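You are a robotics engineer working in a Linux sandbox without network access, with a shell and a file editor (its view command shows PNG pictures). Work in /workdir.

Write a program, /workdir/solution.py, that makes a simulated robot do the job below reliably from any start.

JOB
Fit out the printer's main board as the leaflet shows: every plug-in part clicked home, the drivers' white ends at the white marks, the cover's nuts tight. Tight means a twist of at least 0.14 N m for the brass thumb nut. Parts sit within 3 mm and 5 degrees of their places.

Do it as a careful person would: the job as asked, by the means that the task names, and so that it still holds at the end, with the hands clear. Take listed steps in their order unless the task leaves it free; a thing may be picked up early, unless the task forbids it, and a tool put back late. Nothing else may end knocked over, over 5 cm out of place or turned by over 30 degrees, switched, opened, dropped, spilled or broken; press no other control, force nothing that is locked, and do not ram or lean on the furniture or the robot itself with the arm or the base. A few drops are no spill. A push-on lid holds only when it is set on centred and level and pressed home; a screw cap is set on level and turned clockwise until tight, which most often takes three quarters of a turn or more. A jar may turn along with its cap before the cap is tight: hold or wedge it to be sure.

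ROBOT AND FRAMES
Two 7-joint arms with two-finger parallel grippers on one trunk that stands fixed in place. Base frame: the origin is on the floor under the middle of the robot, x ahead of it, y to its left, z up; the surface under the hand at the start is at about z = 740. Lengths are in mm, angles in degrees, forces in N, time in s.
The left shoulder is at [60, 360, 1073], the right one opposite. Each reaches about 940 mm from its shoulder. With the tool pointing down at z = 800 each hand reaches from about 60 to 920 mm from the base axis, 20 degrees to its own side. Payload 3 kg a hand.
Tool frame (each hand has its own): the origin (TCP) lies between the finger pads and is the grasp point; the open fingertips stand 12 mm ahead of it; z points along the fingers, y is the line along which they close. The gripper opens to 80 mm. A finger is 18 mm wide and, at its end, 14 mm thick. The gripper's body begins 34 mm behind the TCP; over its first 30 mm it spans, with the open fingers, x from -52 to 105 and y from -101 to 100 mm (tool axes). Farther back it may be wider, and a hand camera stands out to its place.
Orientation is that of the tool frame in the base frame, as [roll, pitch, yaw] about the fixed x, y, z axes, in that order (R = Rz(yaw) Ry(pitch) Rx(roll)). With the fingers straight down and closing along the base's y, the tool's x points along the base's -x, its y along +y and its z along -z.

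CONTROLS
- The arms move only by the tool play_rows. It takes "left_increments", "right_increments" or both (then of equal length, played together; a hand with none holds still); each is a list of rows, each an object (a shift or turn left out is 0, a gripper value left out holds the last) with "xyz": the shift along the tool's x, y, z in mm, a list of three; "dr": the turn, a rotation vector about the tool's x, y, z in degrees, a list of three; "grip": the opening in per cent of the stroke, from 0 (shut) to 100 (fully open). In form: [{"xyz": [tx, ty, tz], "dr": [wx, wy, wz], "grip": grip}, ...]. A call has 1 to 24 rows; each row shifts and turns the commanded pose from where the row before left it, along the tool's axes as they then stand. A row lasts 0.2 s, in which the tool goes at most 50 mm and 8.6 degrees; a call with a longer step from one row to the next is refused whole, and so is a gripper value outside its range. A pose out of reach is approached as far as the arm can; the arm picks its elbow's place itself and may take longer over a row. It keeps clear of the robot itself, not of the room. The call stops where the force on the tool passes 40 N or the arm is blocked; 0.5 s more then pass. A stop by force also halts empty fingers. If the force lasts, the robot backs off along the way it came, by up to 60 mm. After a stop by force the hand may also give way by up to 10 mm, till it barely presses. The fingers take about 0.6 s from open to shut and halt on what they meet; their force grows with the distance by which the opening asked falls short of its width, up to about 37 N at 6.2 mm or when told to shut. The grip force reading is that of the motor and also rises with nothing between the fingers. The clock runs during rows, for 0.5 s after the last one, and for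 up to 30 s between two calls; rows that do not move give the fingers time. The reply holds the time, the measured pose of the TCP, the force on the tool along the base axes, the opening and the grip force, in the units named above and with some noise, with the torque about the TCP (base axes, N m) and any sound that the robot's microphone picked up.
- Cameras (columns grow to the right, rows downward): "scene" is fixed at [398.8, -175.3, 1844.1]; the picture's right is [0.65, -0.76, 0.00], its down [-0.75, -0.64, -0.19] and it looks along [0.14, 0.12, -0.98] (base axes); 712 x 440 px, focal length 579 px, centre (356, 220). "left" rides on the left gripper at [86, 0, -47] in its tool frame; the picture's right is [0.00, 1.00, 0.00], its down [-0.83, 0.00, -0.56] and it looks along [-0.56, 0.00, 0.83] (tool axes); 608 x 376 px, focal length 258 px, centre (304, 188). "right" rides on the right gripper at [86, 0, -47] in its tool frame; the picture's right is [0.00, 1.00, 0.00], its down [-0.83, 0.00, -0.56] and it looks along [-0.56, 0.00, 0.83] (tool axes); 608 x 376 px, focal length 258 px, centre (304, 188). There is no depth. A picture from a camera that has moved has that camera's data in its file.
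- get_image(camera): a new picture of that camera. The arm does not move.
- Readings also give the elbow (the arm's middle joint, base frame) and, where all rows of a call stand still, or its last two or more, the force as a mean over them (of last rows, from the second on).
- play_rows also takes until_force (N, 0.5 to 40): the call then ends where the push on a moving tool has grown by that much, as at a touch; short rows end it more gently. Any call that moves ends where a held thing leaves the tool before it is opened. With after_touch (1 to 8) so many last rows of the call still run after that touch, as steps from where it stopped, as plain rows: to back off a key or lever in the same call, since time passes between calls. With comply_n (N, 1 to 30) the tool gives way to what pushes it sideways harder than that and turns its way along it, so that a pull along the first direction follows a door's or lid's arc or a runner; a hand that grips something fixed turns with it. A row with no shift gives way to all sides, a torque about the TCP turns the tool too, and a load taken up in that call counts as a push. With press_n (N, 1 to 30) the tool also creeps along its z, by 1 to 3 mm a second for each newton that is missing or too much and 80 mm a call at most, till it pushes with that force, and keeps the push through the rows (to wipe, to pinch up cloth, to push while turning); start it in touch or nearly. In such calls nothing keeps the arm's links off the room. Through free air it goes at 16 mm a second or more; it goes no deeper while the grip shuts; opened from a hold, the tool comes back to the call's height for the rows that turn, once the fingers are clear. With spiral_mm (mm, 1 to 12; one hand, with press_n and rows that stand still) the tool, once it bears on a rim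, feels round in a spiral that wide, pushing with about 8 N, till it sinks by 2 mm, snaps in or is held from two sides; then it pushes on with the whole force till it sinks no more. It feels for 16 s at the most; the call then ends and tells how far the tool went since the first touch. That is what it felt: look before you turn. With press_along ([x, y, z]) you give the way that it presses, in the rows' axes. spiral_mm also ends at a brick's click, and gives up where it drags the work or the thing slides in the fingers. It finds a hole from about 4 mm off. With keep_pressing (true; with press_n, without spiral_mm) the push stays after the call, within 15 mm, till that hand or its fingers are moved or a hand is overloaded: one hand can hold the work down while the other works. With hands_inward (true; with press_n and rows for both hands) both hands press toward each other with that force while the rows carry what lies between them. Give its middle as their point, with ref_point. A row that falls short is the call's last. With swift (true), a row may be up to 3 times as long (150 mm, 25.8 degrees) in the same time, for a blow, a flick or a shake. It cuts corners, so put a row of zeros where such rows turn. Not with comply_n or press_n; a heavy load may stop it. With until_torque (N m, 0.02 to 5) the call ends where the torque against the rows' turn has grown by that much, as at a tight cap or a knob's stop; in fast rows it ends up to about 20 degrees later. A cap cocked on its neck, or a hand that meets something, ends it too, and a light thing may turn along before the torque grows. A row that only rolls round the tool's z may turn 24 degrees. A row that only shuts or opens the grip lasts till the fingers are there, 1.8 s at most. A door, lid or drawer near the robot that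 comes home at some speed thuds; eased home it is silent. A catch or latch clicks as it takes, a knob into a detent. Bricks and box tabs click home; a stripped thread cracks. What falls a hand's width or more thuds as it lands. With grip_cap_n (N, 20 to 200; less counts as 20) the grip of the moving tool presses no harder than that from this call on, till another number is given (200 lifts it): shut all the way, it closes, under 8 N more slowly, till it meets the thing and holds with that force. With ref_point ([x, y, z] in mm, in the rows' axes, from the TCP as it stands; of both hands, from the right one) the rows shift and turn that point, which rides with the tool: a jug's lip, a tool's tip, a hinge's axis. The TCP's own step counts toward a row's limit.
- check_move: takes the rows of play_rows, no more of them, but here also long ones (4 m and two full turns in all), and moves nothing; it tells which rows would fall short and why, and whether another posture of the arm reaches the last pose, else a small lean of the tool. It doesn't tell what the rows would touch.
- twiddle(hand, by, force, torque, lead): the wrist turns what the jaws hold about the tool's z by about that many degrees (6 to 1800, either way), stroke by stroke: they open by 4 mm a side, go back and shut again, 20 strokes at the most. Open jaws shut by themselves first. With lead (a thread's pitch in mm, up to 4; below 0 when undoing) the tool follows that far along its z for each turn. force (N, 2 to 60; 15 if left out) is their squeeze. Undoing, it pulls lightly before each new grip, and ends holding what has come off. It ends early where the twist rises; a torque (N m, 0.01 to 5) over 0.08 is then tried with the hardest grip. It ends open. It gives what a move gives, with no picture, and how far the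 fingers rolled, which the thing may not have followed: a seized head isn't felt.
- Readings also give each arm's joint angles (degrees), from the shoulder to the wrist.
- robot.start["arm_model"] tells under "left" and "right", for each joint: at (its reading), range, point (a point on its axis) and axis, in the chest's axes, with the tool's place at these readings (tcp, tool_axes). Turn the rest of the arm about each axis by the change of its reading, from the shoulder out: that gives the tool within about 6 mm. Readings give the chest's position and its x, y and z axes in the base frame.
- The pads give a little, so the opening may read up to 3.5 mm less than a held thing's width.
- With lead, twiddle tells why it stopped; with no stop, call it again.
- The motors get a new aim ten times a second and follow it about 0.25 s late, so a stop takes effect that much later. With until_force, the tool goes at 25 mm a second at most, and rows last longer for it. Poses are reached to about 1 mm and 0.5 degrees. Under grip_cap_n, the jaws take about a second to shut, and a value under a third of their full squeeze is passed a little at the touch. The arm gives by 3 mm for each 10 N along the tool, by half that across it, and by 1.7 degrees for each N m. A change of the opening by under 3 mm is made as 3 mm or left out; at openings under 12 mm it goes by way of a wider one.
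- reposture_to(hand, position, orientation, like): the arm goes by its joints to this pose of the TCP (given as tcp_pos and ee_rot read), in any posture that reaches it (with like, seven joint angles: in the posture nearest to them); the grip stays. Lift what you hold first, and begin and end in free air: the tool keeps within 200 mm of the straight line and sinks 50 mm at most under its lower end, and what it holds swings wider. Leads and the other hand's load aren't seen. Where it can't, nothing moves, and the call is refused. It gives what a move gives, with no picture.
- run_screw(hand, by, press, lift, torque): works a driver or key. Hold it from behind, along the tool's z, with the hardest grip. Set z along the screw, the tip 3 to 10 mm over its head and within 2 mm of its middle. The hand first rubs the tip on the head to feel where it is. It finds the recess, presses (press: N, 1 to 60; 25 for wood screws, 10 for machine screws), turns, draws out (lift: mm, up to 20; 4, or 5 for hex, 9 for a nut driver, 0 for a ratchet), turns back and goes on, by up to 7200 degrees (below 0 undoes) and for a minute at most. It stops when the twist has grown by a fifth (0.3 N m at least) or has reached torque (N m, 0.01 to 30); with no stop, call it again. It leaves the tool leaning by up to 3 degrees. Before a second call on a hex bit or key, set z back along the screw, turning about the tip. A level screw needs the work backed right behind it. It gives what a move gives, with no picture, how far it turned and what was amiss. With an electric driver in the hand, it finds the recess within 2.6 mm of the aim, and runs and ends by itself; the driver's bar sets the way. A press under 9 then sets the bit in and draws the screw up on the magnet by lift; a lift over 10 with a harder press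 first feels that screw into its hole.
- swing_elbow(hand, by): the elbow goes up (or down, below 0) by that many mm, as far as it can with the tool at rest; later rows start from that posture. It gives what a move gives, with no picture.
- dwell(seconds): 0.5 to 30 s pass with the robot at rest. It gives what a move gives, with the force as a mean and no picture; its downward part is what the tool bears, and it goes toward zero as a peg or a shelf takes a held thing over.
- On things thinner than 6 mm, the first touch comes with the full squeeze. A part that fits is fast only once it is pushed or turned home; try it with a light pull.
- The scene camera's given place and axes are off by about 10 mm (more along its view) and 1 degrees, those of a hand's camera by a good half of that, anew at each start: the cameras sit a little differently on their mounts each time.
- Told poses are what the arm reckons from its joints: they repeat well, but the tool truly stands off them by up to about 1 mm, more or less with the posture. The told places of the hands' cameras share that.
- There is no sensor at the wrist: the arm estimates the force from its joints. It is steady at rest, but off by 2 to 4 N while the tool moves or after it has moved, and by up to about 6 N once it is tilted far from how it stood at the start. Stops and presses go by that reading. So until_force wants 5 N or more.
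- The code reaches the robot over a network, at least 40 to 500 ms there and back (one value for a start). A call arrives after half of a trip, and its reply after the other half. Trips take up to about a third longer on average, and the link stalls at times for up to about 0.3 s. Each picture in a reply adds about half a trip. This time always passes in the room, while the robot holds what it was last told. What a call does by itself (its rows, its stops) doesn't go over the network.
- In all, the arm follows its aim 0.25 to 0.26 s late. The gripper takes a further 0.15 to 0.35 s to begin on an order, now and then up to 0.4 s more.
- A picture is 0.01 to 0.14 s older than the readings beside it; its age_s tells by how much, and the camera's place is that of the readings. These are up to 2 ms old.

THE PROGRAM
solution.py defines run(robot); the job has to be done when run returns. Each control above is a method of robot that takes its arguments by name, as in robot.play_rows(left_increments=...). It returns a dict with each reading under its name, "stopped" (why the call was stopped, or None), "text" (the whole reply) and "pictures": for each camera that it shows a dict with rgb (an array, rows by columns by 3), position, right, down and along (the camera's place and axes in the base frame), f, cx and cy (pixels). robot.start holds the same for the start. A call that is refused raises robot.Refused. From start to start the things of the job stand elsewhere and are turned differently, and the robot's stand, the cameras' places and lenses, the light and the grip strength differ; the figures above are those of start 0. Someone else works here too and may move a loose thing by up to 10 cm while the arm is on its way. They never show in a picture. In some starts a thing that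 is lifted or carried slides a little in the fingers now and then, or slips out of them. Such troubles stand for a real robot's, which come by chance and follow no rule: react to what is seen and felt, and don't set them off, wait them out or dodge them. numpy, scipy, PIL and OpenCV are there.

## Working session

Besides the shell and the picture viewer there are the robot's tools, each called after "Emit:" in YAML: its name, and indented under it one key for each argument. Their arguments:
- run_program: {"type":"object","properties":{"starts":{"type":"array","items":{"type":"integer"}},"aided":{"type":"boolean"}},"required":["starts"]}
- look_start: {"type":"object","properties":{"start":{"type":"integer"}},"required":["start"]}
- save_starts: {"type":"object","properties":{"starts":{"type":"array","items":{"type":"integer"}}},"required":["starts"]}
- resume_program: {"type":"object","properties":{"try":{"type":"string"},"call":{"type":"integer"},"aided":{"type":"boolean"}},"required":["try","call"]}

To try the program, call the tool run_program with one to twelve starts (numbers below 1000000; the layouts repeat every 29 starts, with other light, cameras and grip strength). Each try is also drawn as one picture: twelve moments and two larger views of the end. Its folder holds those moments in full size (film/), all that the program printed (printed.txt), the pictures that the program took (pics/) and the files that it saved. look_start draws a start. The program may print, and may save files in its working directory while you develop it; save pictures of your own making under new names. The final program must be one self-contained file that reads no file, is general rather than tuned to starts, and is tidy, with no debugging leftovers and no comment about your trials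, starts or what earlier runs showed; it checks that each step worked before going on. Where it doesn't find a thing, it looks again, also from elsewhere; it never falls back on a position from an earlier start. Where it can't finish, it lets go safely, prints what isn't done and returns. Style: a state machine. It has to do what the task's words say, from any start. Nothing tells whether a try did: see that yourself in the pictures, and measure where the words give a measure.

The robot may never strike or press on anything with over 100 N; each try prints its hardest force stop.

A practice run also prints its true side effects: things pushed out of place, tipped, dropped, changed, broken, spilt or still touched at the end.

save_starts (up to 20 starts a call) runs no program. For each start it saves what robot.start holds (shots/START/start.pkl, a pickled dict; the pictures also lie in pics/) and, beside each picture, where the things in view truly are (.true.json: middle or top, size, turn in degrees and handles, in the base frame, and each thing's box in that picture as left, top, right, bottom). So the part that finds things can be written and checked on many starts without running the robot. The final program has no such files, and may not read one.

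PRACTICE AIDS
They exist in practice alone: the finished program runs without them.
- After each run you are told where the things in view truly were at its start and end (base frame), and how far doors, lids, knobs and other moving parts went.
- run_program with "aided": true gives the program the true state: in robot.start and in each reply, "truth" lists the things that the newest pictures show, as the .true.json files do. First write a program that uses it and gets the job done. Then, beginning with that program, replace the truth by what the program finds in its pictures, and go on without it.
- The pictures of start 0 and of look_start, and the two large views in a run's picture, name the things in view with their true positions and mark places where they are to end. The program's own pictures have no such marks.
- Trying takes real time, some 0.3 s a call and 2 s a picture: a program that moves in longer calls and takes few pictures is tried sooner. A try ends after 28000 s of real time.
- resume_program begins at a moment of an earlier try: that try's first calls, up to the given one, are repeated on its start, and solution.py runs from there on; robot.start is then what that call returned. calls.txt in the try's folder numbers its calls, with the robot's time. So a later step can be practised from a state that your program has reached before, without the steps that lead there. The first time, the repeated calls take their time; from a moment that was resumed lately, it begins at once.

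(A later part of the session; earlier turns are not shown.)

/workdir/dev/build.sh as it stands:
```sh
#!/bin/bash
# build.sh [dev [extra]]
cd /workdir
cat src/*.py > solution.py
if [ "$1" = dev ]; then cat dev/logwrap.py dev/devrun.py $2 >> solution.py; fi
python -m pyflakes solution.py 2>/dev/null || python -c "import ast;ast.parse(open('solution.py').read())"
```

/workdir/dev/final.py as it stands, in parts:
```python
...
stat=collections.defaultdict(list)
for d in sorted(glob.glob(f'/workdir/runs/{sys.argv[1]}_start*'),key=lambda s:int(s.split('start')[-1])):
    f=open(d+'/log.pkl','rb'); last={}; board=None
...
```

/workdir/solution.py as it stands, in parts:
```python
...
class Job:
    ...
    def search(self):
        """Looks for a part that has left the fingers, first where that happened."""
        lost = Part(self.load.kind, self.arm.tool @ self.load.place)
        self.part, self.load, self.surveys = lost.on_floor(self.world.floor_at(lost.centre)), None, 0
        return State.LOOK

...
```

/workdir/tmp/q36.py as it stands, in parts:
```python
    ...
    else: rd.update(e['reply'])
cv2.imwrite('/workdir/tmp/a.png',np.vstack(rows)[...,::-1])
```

Emit:
run_program:
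  starts: [51,207]
  aided: true

```text
start 51: the program ran to its end; ended at 518 s after 240 calls; force stops 0; side effects: none; picture: runs/050_start51/film.png
truly, at the start (base frame, mm): spacer sleeve middle [911.0, 194.0, 760.0], turned -161.0 degrees; spacer sleeve middle [378.0, 66.0, 760.0], turned -109.0 degrees; spacer sleeve middle [503.0, 104.0, 760.0], turned -55.0 degrees; spacer sleeve middle [537.0, 110.0, 760.0], turned 73.0 degrees; fan cover middle [685.0, -311.0, 752.0], turned 27.0 degrees; motor driver middle [565.0, 178.0, 751.0], turned -10.0 degrees; motor driver middle [450.0, 190.0, 751.0], turned 39.0 degrees; motor driver middle [351.0, 23.0, 751.0], turned -48.0 degrees; motor driver middle [398.0, -8.0, 751.0], turned -78.0 degrees; motor driver middle [505.0, 39.0, 751.0], turned -87.0 degrees; terminal block middle [394.0, -153.0, 751.0], turned 128.0 degrees; terminal block middle [521.0, -87.0, 751.0], turned -93.0 degrees; red fuse middle [507.0, -44.0, 743.0], turned -113.0 degrees; blue fuse middle [669.0, 91.0, 746.0], turned -1.0 degrees; yellow relay middle [483.0, -203.0, 753.0], turned 76.0 degrees; brass thumb nut middle [577.0, 231.0, 748.0], turned -62.0 degrees
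truly, at the end (base frame, mm): spacer sleeve middle [378.0, 66.0, 760.0], turned -109.0 degrees; spacer sleeve middle [503.0, 104.0, 760.0], turned -55.0 degrees; spacer sleeve middle [537.0, 110.0, 760.0], turned 73.0 degrees; fan cover middle [685.0, -311.0, 752.0], turned 27.0 degrees; motor driver middle [565.0, 178.0, 751.0], turned -10.0 degrees; motor driver middle [450.0, 190.0, 751.0], turned 39.0 degrees; motor driver middle [351.0, 23.0, 751.0], turned -48.0 degrees; motor driver middle [398.0, -8.0, 751.0], turned -78.0 degrees; motor driver middle [505.0, 39.0, 751.0], turned -87.0 degrees; terminal block middle [394.0, -153.0, 751.0], turned 128.0 degrees; terminal block middle [521.0, -87.0, 751.0], turned -93.0 degrees; red fuse middle [507.0, -44.0, 743.0], turned -113.0 degrees; blue fuse middle [669.0, 91.0, 746.0], turned -1.0 degrees; yellow relay middle [483.0, -203.0, 753.0], turned 76.0 degrees; brass thumb nut middle [577.0, 231.0, 748.0], turned -62.0 degrees; brass thumb nut middle [627.0, 165.0, 748.0], turned 12.0 degrees
0 CHOOSE board [ 630.1 -120.3  754.8] y-0 t0 leaflet [ 821.3 -155.3  738.6] y-3 t19 tray [727.8  87.8 738.6] y8 t0 parts 20
1 CHOOSE board [ 630.1 -120.   754.7] y-0 t0 leaflet [ 820.6 -160.9  738.5] y-4 t19 tray [727.   88.2 738.5] y8 t0 parts 19
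2 CHOOSE board [ 630.3 -120.1  755. ] y0 t0 leaflet [ 821.  -157.   738.8] y-4 t19 tray [727.   88.6 738.9] y8 t0 parts 21
3 CHOOSE board [ 630.2 -120.2  754.8] y0 t0 leaflet [ 821.3 -155.2  738.6] y-3 t19 tray [727.8  88.6 738.6] y8 t0 parts 19

start 207: the program ran to its end; ended at 465 s after 224 calls; force stops 0; side effects: none; picture: runs/050_start207/film.png
truly, at the start (base frame, mm): spacer sleeve middle [539.0, 184.0, 760.0], turned 14.0 degrees; spacer sleeve middle [469.0, 363.0, 760.0], turned -173.0 degrees; spacer sleeve middle [604.0, 358.0, 760.0], turned 26.0 degrees; spacer sleeve middle [783.0, 409.0, 760.0], turned 5.0 degrees; fan cover middle [700.0, -298.0, 752.0], turned -102.0 degrees; motor driver middle [616.0, 259.0, 751.0], turned -118.0 degrees; motor driver middle [523.0, 321.0, 751.0], turned -84.0 degrees; motor driver middle [510.0, 267.0, 751.0], turned 110.0 degrees; motor driver middle [537.0, 120.0, 751.0], turned 117.0 degrees; motor driver middle [570.0, 233.0, 751.0], turned -95.0 degrees; terminal block middle [581.0, 14.0, 751.0], turned 155.0 degrees; red fuse middle [786.0, -2.0, 743.0], turned -13.0 degrees; blue fuse middle [886.0, 341.0, 743.0], turned -128.0 degrees; yellow relay middle [772.0, -110.0, 753.0], turned -34.0 degrees; brass thumb nut middle [689.0, 353.0, 748.0], turned 172.0 degrees; brass thumb nut middle [492.0, 172.0, 748.0], turned -129.0 degrees
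truly, at the end (base frame, mm): spacer sleeve middle [539.0, 184.0, 760.0], turned 14.0 degrees; spacer sleeve middle [469.0, 363.0, 760.0], turned -173.0 degrees; spacer sleeve middle [604.0, 358.0, 760.0], turned 26.0 degrees; spacer sleeve middle [783.0, 409.0, 760.0], turned 5.0 degrees; fan cover middle [700.0, -298.0, 752.0], turned -102.0 degrees; motor driver middle [616.0, 259.0, 751.0], turned -118.0 degrees; motor driver middle [523.0, 321.0, 751.0], turned -84.0 degrees; motor driver middle [510.0, 267.0, 751.0], turned 110.0 degrees; motor driver middle [537.0, 120.0, 751.0], turned 117.0 degrees; motor driver middle [570.0, 233.0, 751.0], turned -95.0 degrees; terminal block middle [581.0, 14.0, 751.0], turned 155.0 degrees; terminal block middle [428.0, -266.0, 751.0], turned 32.0 degrees; red fuse middle [786.0, -2.0, 743.0], turned -13.0 degrees; blue fuse middle [886.0, 341.0, 743.0], turned -128.0 degrees; yellow relay middle [772.0, -110.0, 753.0], turned -34.0 degrees; brass thumb nut middle [689.0, 353.0, 748.0], turned 172.0 degrees
0 CHOOSE board [680.5  30.3 756.4] y0 t0 leaflet [874.1  71.8 740.2] y2 t19 tray [780.7 264.6 740.1] y-0 t0 parts 19
1 CHOOSE board [680.5  30.3 756.5] y0 t0 leaflet [876.   17.8 740.3] y2 t19 tray [779.8 265.8 740.3] y0 t0 parts 18
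2 CHOOSE board [680.7  30.6 756.4] y0 t0 leaflet [875.   50.  740.2] y2 t19 tray [779.2 267.4 740.2] y0 t0 parts 19
3 CHOOSE board [680.5  30.5 756.5] y0 t0 leaflet [880.2  10.1 740.3] y2 t19 tray [781.5 265.9 740.2] y-1 t0 parts 14
```

```bash
cd /workdir && dev/build.sh && cp solution.py tmp/final_051.py && rm -rf tmp/src_051 && cp -r src tmp/src_051 && python - <<'EOF'
import ast,re,collections
s=open('/workdir/solution.py').read(); t=ast.parse(s)
words=collections.Counter(re.findall(r'[A-Za-z_]\w*',s))
names=set()
for n in ast.walk(t):
    if isinstance(n,(ast.FunctionDef,ast.ClassDef)): names.add(n.name)
    if isinstance(n,ast.Name) and isinstance(n.ctx,ast.Store): names.add(n.id)
    if isinstance(n,ast.Attribute) and isinstance(n.ctx,ast.Store): names.add(n.attr)
    if isinstance(n,ast.alias): names.add((n.asname or n.name).split('.')[0])
print('used once:',[n for n in names if words[n]<2])
print('lines',s.count('\n'),'longest',max(map(len,s.split('\n'))))
print([l.strip() for l in s.split('\n') if re.search(r'print\(|open\(|truth|pickle|debug|TODO|\btry \d|start \d',l)])
EOF
```

```text
used once: ['press_home', 'screw', 'insert', 'calibrate', 'hand_over', 'check', 'drag', 'finish', 'set_down', 'recover']
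lines 2152 longest 120
['print(f"{state.name} was broken off: {fault}")', 'print(f"Not done: {len(step)} x {step[0].kind.name}")', 'print("Not done: a nut is on its post, but not known to be tight")']
```

Emit:
run_program:
  starts: [300,301,302,303,304,305,306,307,308,309,310,311]

```text
start 300: the program ran to its end; ended at 2455 s after 762 calls; force stops 1, the hardest at 40 N; side effects: none; picture: runs/051_start300/film.png
truly, at the start (base frame, mm): spacer sleeve middle [625.0, 342.0, 760.0], turned 147.0 degrees; spacer sleeve middle [529.0, 317.0, 760.0], turned -125.0 degrees; spacer sleeve middle [773.0, -168.0, 760.0], turned 23.0 degrees; spacer sleeve middle [640.0, 63.0, 760.0], turned 62.0 degrees; fan cover middle [695.0, -369.0, 752.0], turned -38.0 degrees; motor driver middle [382.0, 181.0, 751.0], turned 75.0 degrees; motor driver middle [545.0, 225.0, 751.0], turned 150.0 degrees; motor driver middle [445.0, 103.0, 751.0], turned 157.0 degrees; motor driver middle [444.0, 33.0, 751.0], turned -42.0 degrees; motor driver middle [444.0, -16.0, 751.0], turned 108.0 degrees; terminal block middle [562.0, -386.0, 751.0], turned -126.0 degrees; terminal block middle [415.0, -386.0, 751.0], turned -134.0 degrees; red fuse middle [479.0, 228.0, 743.0], turned 10.0 degrees; blue fuse middle [740.0, -197.0, 743.0], turned -87.0 degrees; yellow relay middle [480.0, -441.0, 753.0], turned -99.0 degrees; brass thumb nut middle [625.0, 205.0, 748.0], turned -27.0 degrees
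truly, at the end (base frame, mm): spacer sleeve middle [680.0, -45.0, 776.0], turned -169.0 degrees; spacer sleeve middle [580.0, -45.0, 776.0], turned 125.0 degrees; spacer sleeve middle [680.0, -195.0, 776.0], turned -56.0 degrees; spacer sleeve middle [580.0, -195.0, 776.0], turned -59.0 degrees; fan cover middle [630.0, -120.0, 808.0], turned -90.0 degrees; motor driver middle [650.0, -120.0, 767.0], turned -90.0 degrees; motor driver middle [650.0, -64.0, 767.0], turned -90.0 degrees; motor driver middle [650.0, -148.0, 767.0], turned -89.0 degrees; motor driver middle [650.0, -176.0, 767.0], turned -90.0 degrees; terminal block middle [602.0, -68.0, 768.0], turned -90.0 degrees; terminal block middle [602.0, -96.0, 768.0], turned -90.0 degrees; red fuse middle [602.0, -123.0, 765.0], turned -90.0 degrees; blue fuse middle [602.0, -142.0, 765.0], turned -90.0 degrees; yellow relay middle [602.0, -170.0, 769.0], turned -90.0 degrees; brass thumb nut middle [680.0, -45.0, 808.0], turned -21.0 degrees; brass thumb nut middle [580.0, -45.0, 808.0], turned -82.0 degrees

start 301: the program ran to its end; ended at 2232 s after 721 calls; force stops 0; side effects: none; picture: runs/051_start301/film.png
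truly, at the start (base frame, mm): spacer sleeve middle [863.0, 153.0, 760.0], turned 33.0 degrees; spacer sleeve middle [550.0, -169.0, 760.0], turned -71.0 degrees; spacer sleeve middle [476.0, -180.0, 760.0], turned 117.0 degrees; spacer sleeve middle [780.0, -51.0, 760.0], turned 167.0 degrees; fan cover middle [788.0, -442.0, 752.0], turned -177.0 degrees; motor driver middle [714.0, 248.0, 751.0], turned -113.0 degrees; motor driver middle [621.0, 196.0, 751.0], turned -19.0 degrees; motor driver middle [628.0, 147.0, 751.0], turned -177.0 degrees; motor driver middle [445.0, 43.0, 751.0], turned 16.0 degrees; motor driver middle [480.0, -134.0, 751.0], turned 46.0 degrees; terminal block middle [555.0, -399.0, 751.0], turned -163.0 degrees; terminal block middle [572.0, -355.0, 751.0], turned -109.0 degrees; red fuse middle [774.0, -98.0, 743.0], turned -37.0 degrees; blue fuse middle [526.0, -82.0, 743.0], turned 129.0 degrees; yellow relay middle [661.0, -467.0, 753.0], turned 116.0 degrees; brass thumb nut middle [592.0, 143.0, 748.0], turned -179.0 degrees
truly, at the end (base frame, mm): spacer sleeve middle [730.0, -95.0, 776.0], turned 55.0 degrees; spacer sleeve middle [630.0, -244.0, 776.0], turned 119.0 degrees; spacer sleeve middle [730.0, -244.0, 776.0], turned -79.0 degrees; spacer sleeve middle [630.0, -95.0, 776.0], turned -64.0 degrees; fan cover middle [680.0, -170.0, 808.0], turned -90.0 degrees; motor driver middle [700.0, -114.0, 767.0], turned -90.0 degrees; motor driver middle [700.0, -142.0, 767.0], turned -90.0 degrees; motor driver middle [700.0, -170.0, 767.0], turned -90.0 degrees; motor driver middle [700.0, -198.0, 767.0], turned -90.0 degrees; motor driver middle [700.0, -226.0, 767.0], turned -89.0 degrees; terminal block middle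 [652.0, -146.0, 768.0], turned -90.0 degrees; terminal block middle [652.0, -118.0, 768.0], turned -90.0 degrees; red fuse middle [652.0, -173.0, 765.0], turned -90.0 degrees; blue fuse middle [652.0, -192.0, 765.0], turned -90.0 degrees; yellow relay middle [652.0, -220.0, 769.0], turned 90.0 degrees; brass thumb nut middle [630.0, -95.0, 808.0], turned -48.0 degrees

start 302: the program ran to its end; ended at 2316 s after 687 calls; force stops 0; side effects: none; picture: runs/051_start302/film.png
truly, at the start (base frame, mm): spacer sleeve middle [830.0, 247.0, 760.0], turned -110.0 degrees; spacer sleeve middle [777.0, 362.0, 760.0], turned -72.0 degrees; spacer sleeve middle [682.0, 107.0, 760.0], turned 57.0 degrees; spacer sleeve middle [413.0, 213.0, 760.0], turned -99.0 degrees; fan cover middle [687.0, -214.0, 752.0], turned 33.0 degrees; motor driver middle [500.0, 273.0, 751.0], turned -37.0 degrees; motor driver middle [551.0, 241.0, 751.0], turned 116.0 degrees; motor driver middle [392.0, 168.0, 751.0], turned 145.0 degrees; motor driver middle [500.0, 162.0, 751.0], turned -107.0 degrees; motor driver middle [544.0, -52.0, 751.0], turned -9.0 degrees; terminal block middle [544.0, -4.0, 751.0], turned -31.0 degrees; terminal block middle [505.0, 62.0, 751.0], turned -75.0 degrees; red fuse middle [467.0, 53.0, 743.0], turned 168.0 degrees; blue fuse middle [637.0, 347.0, 743.0], turned -129.0 degrees; yellow relay middle [653.0, -367.0, 753.0], turned 82.0 degrees; brass thumb nut middle [589.0, 328.0, 748.0], turned 137.0 degrees
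truly, at the end (base frame, mm): spacer sleeve middle [680.0, -95.0, 776.0], turned -105.0 degrees; spacer sleeve middle [580.0, -95.0, 776.0], turned -121.0 degrees; spacer sleeve middle [580.0, 55.0, 776.0], turned 175.0 degrees; spacer sleeve middle [681.0, 55.0, 776.0], turned 123.0 degrees; fan cover middle [629.0, -20.0, 808.0], turned 90.0 degrees; motor driver middle [650.0, 36.0, 767.0], turned -89.0 degrees; motor driver middle [650.0, -48.0, 767.0], turned -90.0 degrees; motor driver middle [650.0, -20.0, 767.0], turned -90.0 degrees; motor driver middle [650.0, 8.0, 767.0], turned -90.0 degrees; motor driver middle [650.0, -76.0, 767.0], turned -90.0 degrees; terminal block middle [602.0, 32.0, 768.0], turned -90.0 degrees; terminal block middle [602.0, 4.0, 768.0], turned -90.0 degrees; red fuse middle [602.0, -23.0, 765.0], turned -90.0 degrees; blue fuse middle [602.0, -42.0, 765.0], turned -89.0 degrees; yellow relay middle [602.0, -70.0, 769.0], turned 90.0 degrees; brass thumb nut middle [680.0, 55.0, 808.0], turned 149.0 degrees

start 303: the program ran to its end; ended at 2073 s after 701 calls; force stops 0; side effects: none; picture: runs/051_start303/film.png
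truly, at the start (base frame, mm): spacer sleeve middle [733.0, 34.0, 760.0], turned 3.0 degrees; spacer sleeve middle [456.0, 246.0, 760.0], turned 139.0 degrees; spacer sleeve middle [834.0, 364.0, 760.0], turned -56.0 degrees; spacer sleeve middle [592.0, 197.0, 760.0], turned -85.0 degrees; fan cover middle [602.0, -232.0, 752.0], turned 176.0 degrees; motor driver middle [597.0, 425.0, 751.0], turned 61.0 degrees; motor driver middle [396.0, 194.0, 751.0], turned -147.0 degrees; motor driver middle [495.0, 280.0, 751.0], turned -125.0 degrees; motor driver middle [511.0, 90.0, 751.0], turned -45.0 degrees; motor driver middle [422.0, 59.0, 751.0], turned 169.0 degrees; terminal block middle [555.0, -122.0, 751.0], turned 71.0 degrees; terminal block middle [491.0, -52.0, 751.0], turned 103.0 degrees; red fuse middle [462.0, 68.0, 743.0], turned -27.0 degrees; blue fuse middle [710.0, -35.0, 747.0], turned 180.0 degrees; yellow relay middle [467.0, -135.0, 753.0], turned -152.0 degrees; brass thumb nut middle [672.0, 338.0, 748.0], turned 157.0 degrees
truly, at the end (base frame, mm): spacer sleeve middle [680.0, -95.0, 776.0], turned 111.0 degrees; spacer sleeve middle [680.0, 55.0, 776.0], turned -52.0 degrees; spacer sleeve middle [580.0, -95.0, 776.0], turned 131.0 degrees; spacer sleeve middle [580.0, 55.0, 776.0], turned 78.0 degrees; fan cover middle [630.0, -20.0, 808.0], turned 90.0 degrees; motor driver middle [650.0, -76.0, 767.0], turned -90.0 degrees; motor driver middle [650.0, 36.0, 767.0], turned -90.0 degrees; motor driver middle [650.0, 8.0, 767.0], turned -90.0 degrees; motor driver middle [650.0, -48.0, 767.0], turned -91.0 degrees; motor driver middle [650.0, -20.0, 767.0], turned -90.0 degrees; terminal block middle [602.0, 32.0, 768.0], turned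 90.0 degrees; terminal block middle [602.0, 4.0, 768.0], turned 90.0 degrees; yellow relay middle [602.0, -70.0, 769.0], turned -90.0 degrees; brass thumb nut middle [580.0, -95.0, 808.0], turned 11.0 degrees; brass thumb nut middle [580.0, 55.0, 808.0], turned 125.0 degrees; brass thumb nut middle [680.0, 55.0, 808.0], turned 44.0 degrees

start 304: the program ran to its end; ended at 1932 s after 621 calls; force stops 0; side effects: none; picture: runs/051_start304/film.png
truly, at the start (base frame, mm): spacer sleeve middle [850.0, 266.0, 760.0], turned -170.0 degrees; spacer sleeve middle [494.0, 175.0, 760.0], turned 58.0 degrees; spacer sleeve middle [500.0, -39.0, 760.0], turned 109.0 degrees; spacer sleeve middle [710.0, 114.0, 760.0], turned 52.0 degrees; fan cover middle [719.0, -216.0, 752.0], turned 98.0 degrees; motor driver middle [453.0, 160.0, 751.0], turned -119.0 degrees; motor driver middle [497.0, 263.0, 751.0], turned 54.0 degrees; motor driver middle [415.0, 76.0, 751.0], turned -175.0 degrees; motor driver middle [510.0, 87.0, 751.0], turned -24.0 degrees; motor driver middle [504.0, 23.0, 751.0], turned 49.0 degrees; terminal block middle [442.0, -32.0, 751.0], turned 166.0 degrees; terminal block middle [580.0, -182.0, 751.0], turned 93.0 degrees; red fuse middle [438.0, 12.0, 743.0], turned -79.0 degrees; blue fuse middle [784.0, 300.0, 749.0], turned 169.0 degrees; yellow relay middle [597.0, -302.0, 753.0], turned -155.0 degrees; brass thumb nut middle [578.0, 258.0, 748.0], turned 121.0 degrees
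truly, at the end (base frame, mm): spacer sleeve middle [581.0, -95.0, 776.0], turned 17.0 degrees; spacer sleeve middle [680.0, 55.0, 776.0], turned -96.0 degrees; spacer sleeve middle [680.0, -95.0, 776.0], turned 54.0 degrees; spacer sleeve middle [580.0, 55.0, 776.0], turned -153.0 degrees; fan cover middle [630.0, -19.0, 808.0], turned 90.0 degrees; motor driver middle [650.0, 36.0, 767.0], turned -90.0 degrees; motor driver middle [650.0, 8.0, 767.0], turned -90.0 degrees; motor driver middle [650.0, -20.0, 767.0], turned -90.0 degrees; motor driver middle [650.0, -48.0, 767.0], turned -90.0 degrees; motor driver middle [650.0, -76.0, 767.0], turned -89.0 degrees; terminal block middle [602.0, 4.0, 768.0], turned 90.0 degrees; terminal block middle [602.0, 32.0, 768.0], turned 90.0 degrees; blue fuse middle [602.0, -42.0, 765.0], turned -90.0 degrees; yellow relay middle [602.0, -70.0, 769.0], turned -90.0 degrees; brass thumb nut middle [680.0, 55.0, 808.0], turned 137.0 degrees; brass thumb nut middle [580.0, -95.0, 808.0], turned 89.0 degrees

start 305: the program ran to its end; ended at 1894 s after 683 calls; force stops 0; side effects: none; picture: runs/051_start305/film.png
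truly, at the start (base frame, mm): spacer sleeve middle [653.0, 235.0, 760.0], turned 145.0 degrees; spacer sleeve middle [632.0, 67.0, 746.0], turned -40.0 degrees; spacer sleeve middle [780.0, -2.0, 760.0], turned -161.0 degrees; spacer sleeve middle [511.0, -71.0, 760.0], turned 79.0 degrees; fan cover middle [640.0, -311.0, 752.0], turned -22.0 degrees; motor driver middle [425.0, 250.0, 751.0], turned -9.0 degrees; motor driver middle [653.0, 155.0, 751.0], turned 39.0 degrees; motor driver middle [549.0, 193.0, 751.0], turned -169.0 degrees; motor driver middle [435.0, 10.0, 751.0], turned -46.0 degrees; motor driver middle [597.0, 93.0, 751.0], turned -91.0 degrees; terminal block middle [848.0, -170.0, 751.0], turned 131.0 degrees; terminal block middle [602.0, -190.0, 751.0], turned 110.0 degrees; red fuse middle [778.0, 42.0, 743.0], turned 15.0 degrees; blue fuse middle [788.0, -44.0, 743.0], turned 49.0 degrees; yellow relay middle [776.0, -213.0, 753.0], turned -72.0 degrees; brass thumb nut middle [598.0, 232.0, 748.0], turned 164.0 degrees
truly, at the end (base frame, mm): spacer sleeve middle [630.0, 5.0, 776.0], turned -56.0 degrees; spacer sleeve middle [630.0, -145.0, 776.0], turned 153.0 degrees; spacer sleeve middle [730.0, 5.0, 776.0], turned -113.0 degrees; spacer sleeve middle [730.0, -145.0, 776.0], turned 41.0 degrees; fan cover middle [680.0, -70.0, 808.0], turned -90.0 degrees; motor driver middle [700.0, -14.0, 767.0], turned -90.0 degrees; motor driver middle [700.0, -126.0, 767.0], turned -90.0 degrees; motor driver middle [700.0, -42.0, 767.0], turned -90.0 degrees; motor driver middle [700.0, -98.0, 767.0], turned -90.0 degrees; terminal block middle [652.0, -18.0, 768.0], turned 90.0 degrees; terminal block middle [652.0, -46.0, 768.0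], turned 90.0 degrees; red fuse middle [652.0, -73.0, 765.0], turned 90.0 degrees; blue fuse middle [652.0, -92.0, 765.0], turned 90.0 degrees; yellow relay middle [652.0, -120.0, 769.0], turned -90.0 degrees; brass thumb nut middle [630.0, 5.0, 808.0], turned -55.0 degrees; brass thumb nut middle [730.0, 5.0, 808.0], turned 149.0 degrees

start 306: the program ran to its end; ended at 2019 s after 636 calls; force stops 0; side effects: none; picture: runs/051_start306/film.png
truly, at the start (base frame, mm): spacer sleeve middle [537.0, 0.0, 760.0], turned -37.0 degrees; spacer sleeve middle [695.0, -21.0, 760.0], turned 31.0 degrees; spacer sleeve middle [612.0, -27.0, 760.0], turned 146.0 degrees; spacer sleeve middle [807.0, -105.0, 760.0], turned 49.0 degrees; fan cover middle [706.0, -547.0, 752.0], turned -108.0 degrees; motor driver middle [482.0, 108.0, 751.0], turned 69.0 degrees; motor driver middle [505.0, 54.0, 751.0], turned -145.0 degrees; motor driver middle [612.0, 32.0, 751.0], turned -82.0 degrees; motor driver middle [501.0, -34.0, 751.0], turned 170.0 degrees; motor driver middle [548.0, -101.0, 751.0], turned -45.0 degrees; terminal block middle [511.0, -252.0, 751.0], turned -3.0 degrees; terminal block middle [445.0, -455.0, 751.0], turned -138.0 degrees; red fuse middle [580.0, 160.0, 743.0], turned 42.0 degrees; blue fuse middle [855.0, -277.0, 743.0], turned 48.0 degrees; yellow relay middle [692.0, -399.0, 753.0], turned -83.0 degrees; brass thumb nut middle [610.0, 108.0, 748.0], turned -83.0 degrees
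truly, at the end (base frame, mm): spacer sleeve middle [730.0, -245.0, 776.0], turned -94.0 degrees; spacer sleeve middle [631.0, -95.0, 776.0], turned 170.0 degrees; spacer sleeve middle [630.0, -245.0, 776.0], turned -75.0 degrees; spacer sleeve middle [730.0, -95.0, 776.0], turned 57.0 degrees; fan cover middle [680.0, -170.0, 808.0], turned -90.0 degrees; motor driver middle [700.0, -114.0, 767.0], turned -90.0 degrees; motor driver middle [700.0, -170.0, 767.0], turned -90.0 degrees; motor driver middle [700.0, -142.0, 767.0], turned -90.0 degrees; motor driver middle [700.0, -226.0, 767.0], turned -90.0 degrees; motor driver middle [700.0, -198.0, 767.0], turned -90.0 degrees; terminal block middle [652.0, -118.0, 768.0], turned 90.0 degrees; terminal block middle [652.0, -146.0, 768.0], turned -90.0 degrees; red fuse middle [652.0, -173.0, 765.0], turned -90.0 degrees; blue fuse middle [652.0, -192.0, 765.0], turned -90.0 degrees; yellow relay middle [652.0, -220.0, 769.0], turned -90.0 degrees; brass thumb nut middle [630.0, -95.0, 808.0], turned 31.0 degrees

start 307: the program ran to its end; ended at 2025 s after 645 calls; force stops 0; side effects: none; picture: runs/051_start307/film.png
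truly, at the start (base frame, mm): spacer sleeve middle [771.0, -22.0, 746.0], turned -90.0 degrees; spacer sleeve middle [806.0, 168.0, 766.0], turned 172.0 degrees; spacer sleeve middle [511.0, -8.0, 760.0], turned -149.0 degrees; spacer sleeve middle [554.0, -4.0, 760.0], turned -47.0 degrees; fan cover middle [763.0, -325.0, 752.0], turned -167.0 degrees; motor driver middle [688.0, 173.0, 751.0], turned -132.0 degrees; motor driver middle [555.0, 212.0, 751.0], turned 30.0 degrees; motor driver middle [606.0, 73.0, 751.0], turned -58.0 degrees; motor driver middle [574.0, 130.0, 751.0], turned -112.0 degrees; motor driver middle [478.0, -96.0, 751.0], turned -50.0 degrees; terminal block middle [473.0, -19.0, 751.0], turned -42.0 degrees; terminal block middle [536.0, -100.0, 751.0], turned 118.0 degrees; red fuse middle [728.0, 315.0, 743.0], turned -54.0 degrees; blue fuse middle [503.0, 252.0, 743.0], turned -143.0 degrees; yellow relay middle [520.0, -386.0, 753.0], turned 31.0 degrees; brass thumb nut middle [730.0, 270.0, 748.0], turned -52.0 degrees
truly, at the end (base frame, mm): spacer sleeve middle [730.0, 5.0, 776.0], turned -146.0 degrees; spacer sleeve middle [630.0, 6.0, 776.0], turned -91.0 degrees; spacer sleeve middle [730.0, -145.0, 776.0], turned 164.0 degrees; spacer sleeve middle [630.0, -145.0, 776.0], turned 142.0 degrees; fan cover middle [680.0, -70.0, 808.0], turned 90.0 degrees; motor driver middle [700.0, -98.0, 767.0], turned -90.0 degrees; motor driver middle [700.0, -14.0, 767.0], turned -90.0 degrees; motor driver middle [700.0, -42.0, 767.0], turned -90.0 degrees; motor driver middle [700.0, -126.0, 767.0], turned -90.0 degrees; terminal block middle [652.0, -18.0, 768.0], turned -90.0 degrees; terminal block middle [652.0, -46.0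, 768.0], turned 90.0 degrees; red fuse middle [652.0, -73.0, 765.0], turned -90.0 degrees; yellow relay middle [652.0, -120.0, 769.0], turned 90.0 degrees; brass thumb nut middle [730.0, 5.0, 808.0], turned -29.0 degrees; brass thumb nut middle [730.0, -145.0, 808.0], turned -98.0 degrees; brass thumb nut middle [630.0, 5.0, 808.0], turned 25.0 degrees

start 308: the program ran to its end; ended at 2515 s after 836 calls; force stops 0; side effects: none; picture: runs/051_start308/film.png
truly, at the start (base frame, mm): spacer sleeve middle [573.0, 262.0, 760.0], turned 51.0 degrees; spacer sleeve middle [621.0, 169.0, 760.0], turned 33.0 degrees; spacer sleeve middle [510.0, 87.0, 760.0], turned 33.0 degrees; spacer sleeve middle [790.0, -32.0, 760.0], turned 164.0 degrees; fan cover middle [645.0, -453.0, 752.0], turned 14.0 degrees; motor driver middle [344.0, 155.0, 751.0], turned 21.0 degrees; motor driver middle [459.0, 99.0, 751.0], turned 152.0 degrees; motor driver middle [533.0, 9.0, 751.0], turned -87.0 degrees; motor driver middle [450.0, -38.0, 751.0], turned -111.0 degrees; motor driver middle [455.0, -126.0, 751.0], turned 132.0 degrees; terminal block middle [744.0, -44.0, 751.0], turned -23.0 degrees; terminal block middle [740.0, -340.0, 751.0], turned -33.0 degrees; red fuse middle [705.0, -252.0, 743.0], turned -83.0 degrees; blue fuse middle [524.0, 215.0, 743.0], turned -176.0 degrees; yellow relay middle [483.0, -257.0, 753.0], turned 91.0 degrees; brass thumb nut middle [618.0, 104.0, 748.0], turned 57.0 degrees
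truly, at the end (base frame, mm): spacer sleeve middle [580.0, -45.0, 776.0], turned -149.0 degrees; spacer sleeve middle [580.0, -194.0, 776.0], turned -79.0 degrees; spacer sleeve middle [680.0, -45.0, 776.0], turned 79.0 degrees; spacer sleeve middle [680.0, -195.0, 776.0], turned 106.0 degrees; fan cover middle [631.0, -120.0, 808.0], turned 90.0 degrees; motor driver middle [650.0, -64.0, 767.0], turned -90.0 degrees; motor driver middle [650.0, -92.0, 767.0], turned -90.0 degrees; motor driver middle [650.0, -120.0, 767.0], turned -90.0 degrees; motor driver middle [650.0, -148.0, 767.0], turned -90.0 degrees; motor driver middle [650.0, -176.0, 767.0], turned -90.0 degrees; terminal block middle [602.0, -68.0, 768.0], turned 90.0 degrees; terminal block middle [602.0, -96.0, 768.0], turned -90.0 degrees; blue fuse middle [602.0, -142.0, 765.0], turned -90.0 degrees; yellow relay middle [602.0, -170.0, 769.0], turned 89.0 degrees; brass thumb nut middle [580.0, -195.0, 808.0], turned 129.0 degrees; brass thumb nut middle [680.0, -195.0, 808.0], turned -132.0 degrees

start 309: the program ran to its end; ended at 1983 s after 709 calls; force stops 0; side effects: none; picture: runs/051_start309/film.png
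truly, at the start (base frame, mm): spacer sleeve middle [770.0, -122.0, 760.0], turned 63.0 degrees; spacer sleeve middle [586.0, 197.0, 760.0], turned 69.0 degrees; spacer sleeve middle [805.0, -17.0, 760.0], turned -85.0 degrees; spacer sleeve middle [449.0, -116.0, 760.0], turned 91.0 degrees; fan cover middle [758.0, -358.0, 752.0], turned -89.0 degrees; motor driver middle [634.0, 284.0, 751.0], turned 82.0 degrees; motor driver middle [492.0, 157.0, 751.0], turned 23.0 degrees; motor driver middle [518.0, 14.0, 751.0], turned 62.0 degrees; motor driver middle [600.0, 104.0, 751.0], turned -106.0 degrees; motor driver middle [391.0, -112.0, 751.0], turned -72.0 degrees; terminal block middle [790.0, -88.0, 751.0], turned 111.0 degrees; terminal block middle [533.0, -290.0, 751.0], turned -31.0 degrees; red fuse middle [460.0, 212.0, 743.0], turned -142.0 degrees; blue fuse middle [514.0, -165.0, 743.0], turned 134.0 degrees; yellow relay middle [643.0, -401.0, 753.0], turned -137.0 degrees; brass thumb nut middle [616.0, 161.0, 748.0], turned -177.0 degrees
truly, at the end (base frame, mm): spacer sleeve middle [580.0, -194.0, 776.0], turned -163.0 degrees; spacer sleeve middle [580.0, -44.0, 776.0], turned -121.0 degrees; spacer sleeve middle [681.0, -45.0, 776.0], turned -36.0 degrees; spacer sleeve middle [680.0, -195.0, 776.0], turned -87.0 degrees; fan cover middle [631.0, -120.0, 808.0], turned -90.0 degrees; motor driver middle [650.0, -92.0, 767.0], turned -90.0 degrees; motor driver middle [650.0, -64.0, 767.0], turned -90.0 degrees; motor driver middle [650.0, -148.0, 767.0], turned -90.0 degrees; motor driver middle [650.0, -176.0, 767.0], turned -90.0 degrees; terminal block middle [602.0, -96.0, 768.0], turned 90.0 degrees; terminal block middle [602.0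, -68.0, 768.0], turned -90.0 degrees; red fuse middle [602.0, -123.0, 765.0], turned -90.0 degrees; blue fuse middle [602.0, -142.0, 765.0], turned 90.0 degrees; yellow relay middle [602.0, -170.0, 769.0], turned -90.0 degrees; brass thumb nut middle [680.0, -45.0, 808.0], turned -170.0 degrees; brass thumb nut middle [580.0, -195.0, 808.0], turned 139.0 degrees

start 310: the program ran to its end; ended at 2082 s after 809 calls; force stops 0; side effects: none; picture: runs/051_start310/film.png
truly, at the start (base frame, mm): spacer sleeve middle [456.0, 50.0, 760.0], turned 127.0 degrees; spacer sleeve middle [651.0, 352.0, 760.0], turned -90.0 degrees; spacer sleeve middle [892.0, 266.0, 760.0], turned -41.0 degrees; spacer sleeve middle [583.0, -144.0, 746.0], turned -164.0 degrees; fan cover middle [697.0, -284.0, 752.0], turned -68.0 degrees; motor driver middle [506.0, 334.0, 751.0], turned -154.0 degrees; motor driver middle [628.0, 227.0, 751.0], turned -88.0 degrees; motor driver middle [459.0, 203.0, 751.0], turned -49.0 degrees; motor driver middle [514.0, 62.0, 751.0], turned -118.0 degrees; motor driver middle [488.0, 102.0, 751.0], turned -23.0 degrees; terminal block middle [805.0, -34.0, 751.0], turned 86.0 degrees; terminal block middle [740.0, -29.0, 751.0], turned 41.0 degrees; red fuse middle [605.0, 275.0, 743.0], turned -76.0 degrees; blue fuse middle [795.0, 56.0, 743.0], turned -134.0 degrees; yellow relay middle [523.0, 7.0, 753.0], turned 53.0 degrees; brass thumb nut middle [651.0, 317.0, 748.0], turned -63.0 degrees
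truly, at the end (base frame, mm): spacer sleeve middle [580.0, 55.0, 776.0], turned 70.0 degrees; spacer sleeve middle [680.0, -95.0, 776.0], turned 3.0 degrees; spacer sleeve middle [580.0, -96.0, 776.0], turned 71.0 degrees; fan cover middle [630.0, -20.0, 808.0], turned -90.0 degrees; motor driver middle [650.0, -48.0, 767.0], turned -90.0 degrees; motor driver middle [650.0, -76.0, 767.0], turned -91.0 degrees; motor driver middle [650.0, -20.0, 767.0], turned -90.0 degrees; terminal block middle [602.0, 32.0, 768.0], turned 90.0 degrees; terminal block middle [602.0, 4.0, 768.0], turned 90.0 degrees; yellow relay middle [602.0, -70.0, 769.0], turned -90.0 degrees; brass thumb nut middle [680.0, -95.0, 808.0], turned -147.0 degrees; brass thumb nut middle [580.0, 55.0, 808.0], turned 56.0 degrees; brass thumb nut middle [580.0, -95.0, 808.0], turned 169.0 degrees; clamp knob middle [605.0, -634.0, 843.0], turned -90.0 degrees; new pinion middle [590.0, -540.0, 753.0], turned -78.0 degrees; stripped pinion middle [605.0, -670.0, 811.0], turned -90.0 degrees

start 311: the program ran to its end; ended at 2307 s after 672 calls; force stops 1, the hardest at 40 N; side effects: none; picture: runs/051_start311/film.png
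truly, at the start (base frame, mm): spacer sleeve middle [534.0, 0.0, 760.0], turned 1.0 degrees; spacer sleeve middle [604.0, 200.0, 760.0], turned -177.0 degrees; spacer sleeve middle [824.0, 205.0, 760.0], turned 72.0 degrees; spacer sleeve middle [655.0, 71.0, 760.0], turned 49.0 degrees; fan cover middle [682.0, -317.0, 752.0], turned -150.0 degrees; motor driver middle [635.0, 271.0, 751.0], turned 65.0 degrees; motor driver middle [519.0, 222.0, 751.0], turned 148.0 degrees; motor driver middle [382.0, 52.0, 751.0], turned -70.0 degrees; motor driver middle [429.0, -35.0, 751.0], turned -102.0 degrees; motor driver middle [617.0, 44.0, 751.0], turned -40.0 degrees; terminal block middle [502.0, -263.0, 751.0], turned -174.0 degrees; terminal block middle [480.0, -169.0, 751.0], turned -127.0 degrees; red fuse middle [662.0, 123.0, 743.0], turned -44.0 degrees; blue fuse middle [460.0, 57.0, 743.0], turned 110.0 degrees; yellow relay middle [518.0, -210.0, 753.0], turned 148.0 degrees; brass thumb nut middle [755.0, 248.0, 748.0], turned -105.0 degrees
truly, at the end (base frame, mm): spacer sleeve middle [680.0, -195.0, 776.0], turned -36.0 degrees; spacer sleeve middle [581.0, -195.0, 776.0], turned -60.0 degrees; fan cover middle [630.0, -120.0, 808.0], turned -90.0 degrees; motor driver middle [650.0, -92.0, 767.0], turned -90.0 degrees; motor driver middle [650.0, -148.0, 767.0], turned -90.0 degrees; motor driver middle [650.0, -64.0, 767.0], turned -90.0 degrees; motor driver middle [650.0, -176.0, 767.0], turned -90.0 degrees; terminal block middle [602.0, -96.0, 768.0], turned -90.0 degrees; terminal block middle [602.0, -68.0, 768.0], turned -90.0 degrees; red fuse middle [602.0, -123.0, 765.0], turned -90.0 degrees; blue fuse middle [602.0, -142.0,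 765.0], turned 90.0 degrees; yellow relay middle [602.0, -170.0, 769.0], turned 91.0 degrees; brass thumb nut middle [580.0, -195.0, 808.0], turned 158.0 degrees; brass thumb nut middle [580.0, -45.0, 808.0], turned 75.0 degrees; brass thumb nut middle [680.0, -45.0, 808.0], turned -81.0 degrees; brass thumb nut middle [680.0, -195.0, 808.0], turned 116.0 degrees
```

```bash
cd /workdir && ls runs/051_start300 runs/051_start300/film && ls runs/051_start300/pics | tail -4 && head -c 1200 runs/051_start300/calls.txt && echo ... && grep -n -i -E 'twiddle' runs/051_start300/calls.txt | head -5 | cut -c1-400; for d in runs/051_*; do echo $d $(cat $d/printed.txt | wc -c); done
```

```text
runs/051_start300:
calls.txt
film
film.png
pics
printed.txt
solution.py

runs/051_start300/film:
00_0s.png
01_50s.png
02_129s.png
03_215s.png
04_340s.png
05_528s.png
06_731s.png
07_951s.png
08_1263s.png
09_1643s.png
10_2045s.png
11_2455s.png
802_right.json
802_right.png
824_right.json
824_right.png
1 2.1 s play_rows
2 3.1 s swing_elbow
3 4.6 s reposture_to
4 6.3 s play_rows
5 6.5 s get_image
6 8.7 s play_rows
7 8.9 s get_image
8 11.2 s play_rows
9 11.6 s get_image
10 13.6 s play_rows
11 13.8 s get_image
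12 16.8 s play_rows
13 17.8 s swing_elbow
14 19.3 s reposture_to
15 21.2 s play_rows
16 21.4 s get_image
17 23.5 s play_rows
18 23.8 s get_image
19 26.1 s play_rows
20 26.4 s get_image
21 28.6 s play_rows
22 28.8 s get_image
23 34.6 s play_rows
24 34.8 s get_image
25 38.3 s play_rows
26 38.5 s get_image
27 41.9 s play_rows
28 42.2 s get_image
29 45.6 s play_rows
30 45.8 s get_image
31 49.7 s play_rows
32 50.0 s get_image
33 54.0 s play_rows
34 54.2 s get_image
35 58.0 s play_rows
36 58.3 s get_image
37 62.1 s play_rows
38 62.3 s get_image
39 65.6 s play_rows
40 65.8 s get_image
41 74.4 s play_rows
42 75.8 s play_rows
43 76.8 s swing_elbow
44 78.5 s reposture_to
45 83.0 s play_rows
46 83.3 s get_image
47 86.7 s play_rows
48 87.0 s get_image
49 90.9 s play_rows
50 91.1 s get_image
51 94.5 s play_rows
52 94.7 s get_image
53 97.9 s play_rows
54 98.1 s get_image
55 101.8 s play_rows
56 102.0 s get_image
57 105.3 s play_rows
58 105.5 s get_image
59 108.7 s play_rows
60 109.0 s get_i...
578:578 1163.1 s twiddle
582:582 1216.6 s twiddle
584:584 1263.5 s twiddle
586:586 1296.6 s twiddle
588:588 1334.4 s twiddle
runs/051_start300 0
runs/051_start301 0
runs/051_start302 0
runs/051_start303 0
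runs/051_start304 0
runs/051_start305 0
runs/051_start306 0
runs/051_start307 0
runs/051_start308 0
runs/051_start309 0
runs/051_start310 0
runs/051_start311 0
```

View /workdir/runs/051_start310/film.png

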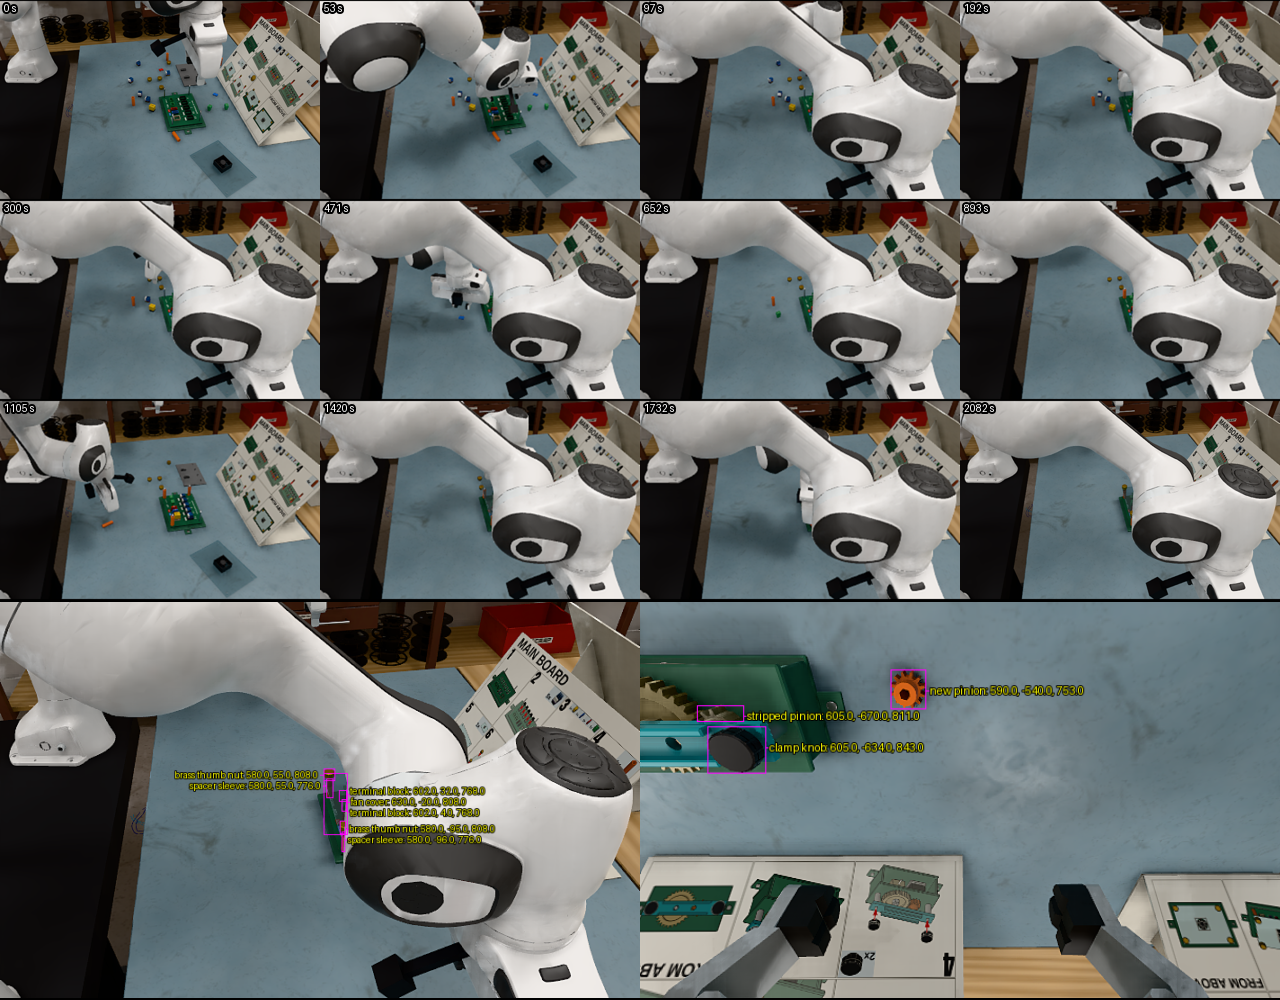

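```bash
cd /workdir && cat > dev/last.py <<'EOF'
"""last.py RUN: for each try, the late picture that shows most of the board's seats, and the very last one"""
import sys,glob,json,numpy as np,cv2,os
tiles=[]
for d in sorted(glob.glob(f'/workdir/runs/{sys.argv[1]}_start*')):
    fs=sorted(glob.glob(d+'/pics/*_[lr]*.png'),key=lambda p:int(os.path.basename(p).split('_')[0]))
    im=cv2.imread(fs[-1]); cv2.putText(im,d[-3:],(5,25),0,.9,(255,255,255),2); tiles.append(im)
while len(tiles)%3: tiles.append(0*tiles[0])
cv2.imwrite('/workdir/tmp/a.png',np.vstack([np.hstack(tiles[k:k+3]) for k in range(0,len(tiles),3)]))
EOF
python dev/last.py 051; ls runs/051_start300/pics | wc -l; cat runs/051_start300/pics/824_right.json | head -c 600; for d in runs/051_*; do echo -n "$(grep -c twiddle $d/calls.txt) "; done
```

```text
308
{"position": [762.6, -220.9, 909.1], "right": [-0.3157, -0.9489, 0.0033], "down": [-0.7843, 0.263, 0.562], "along": [-0.5341, 0.1748, -0.8272], "f": 257.6, "cx": 304.0, "cy": 188.0, "age_s": 0.02}26 17 22 16 16 16 17 21 27 16 16 26 
```

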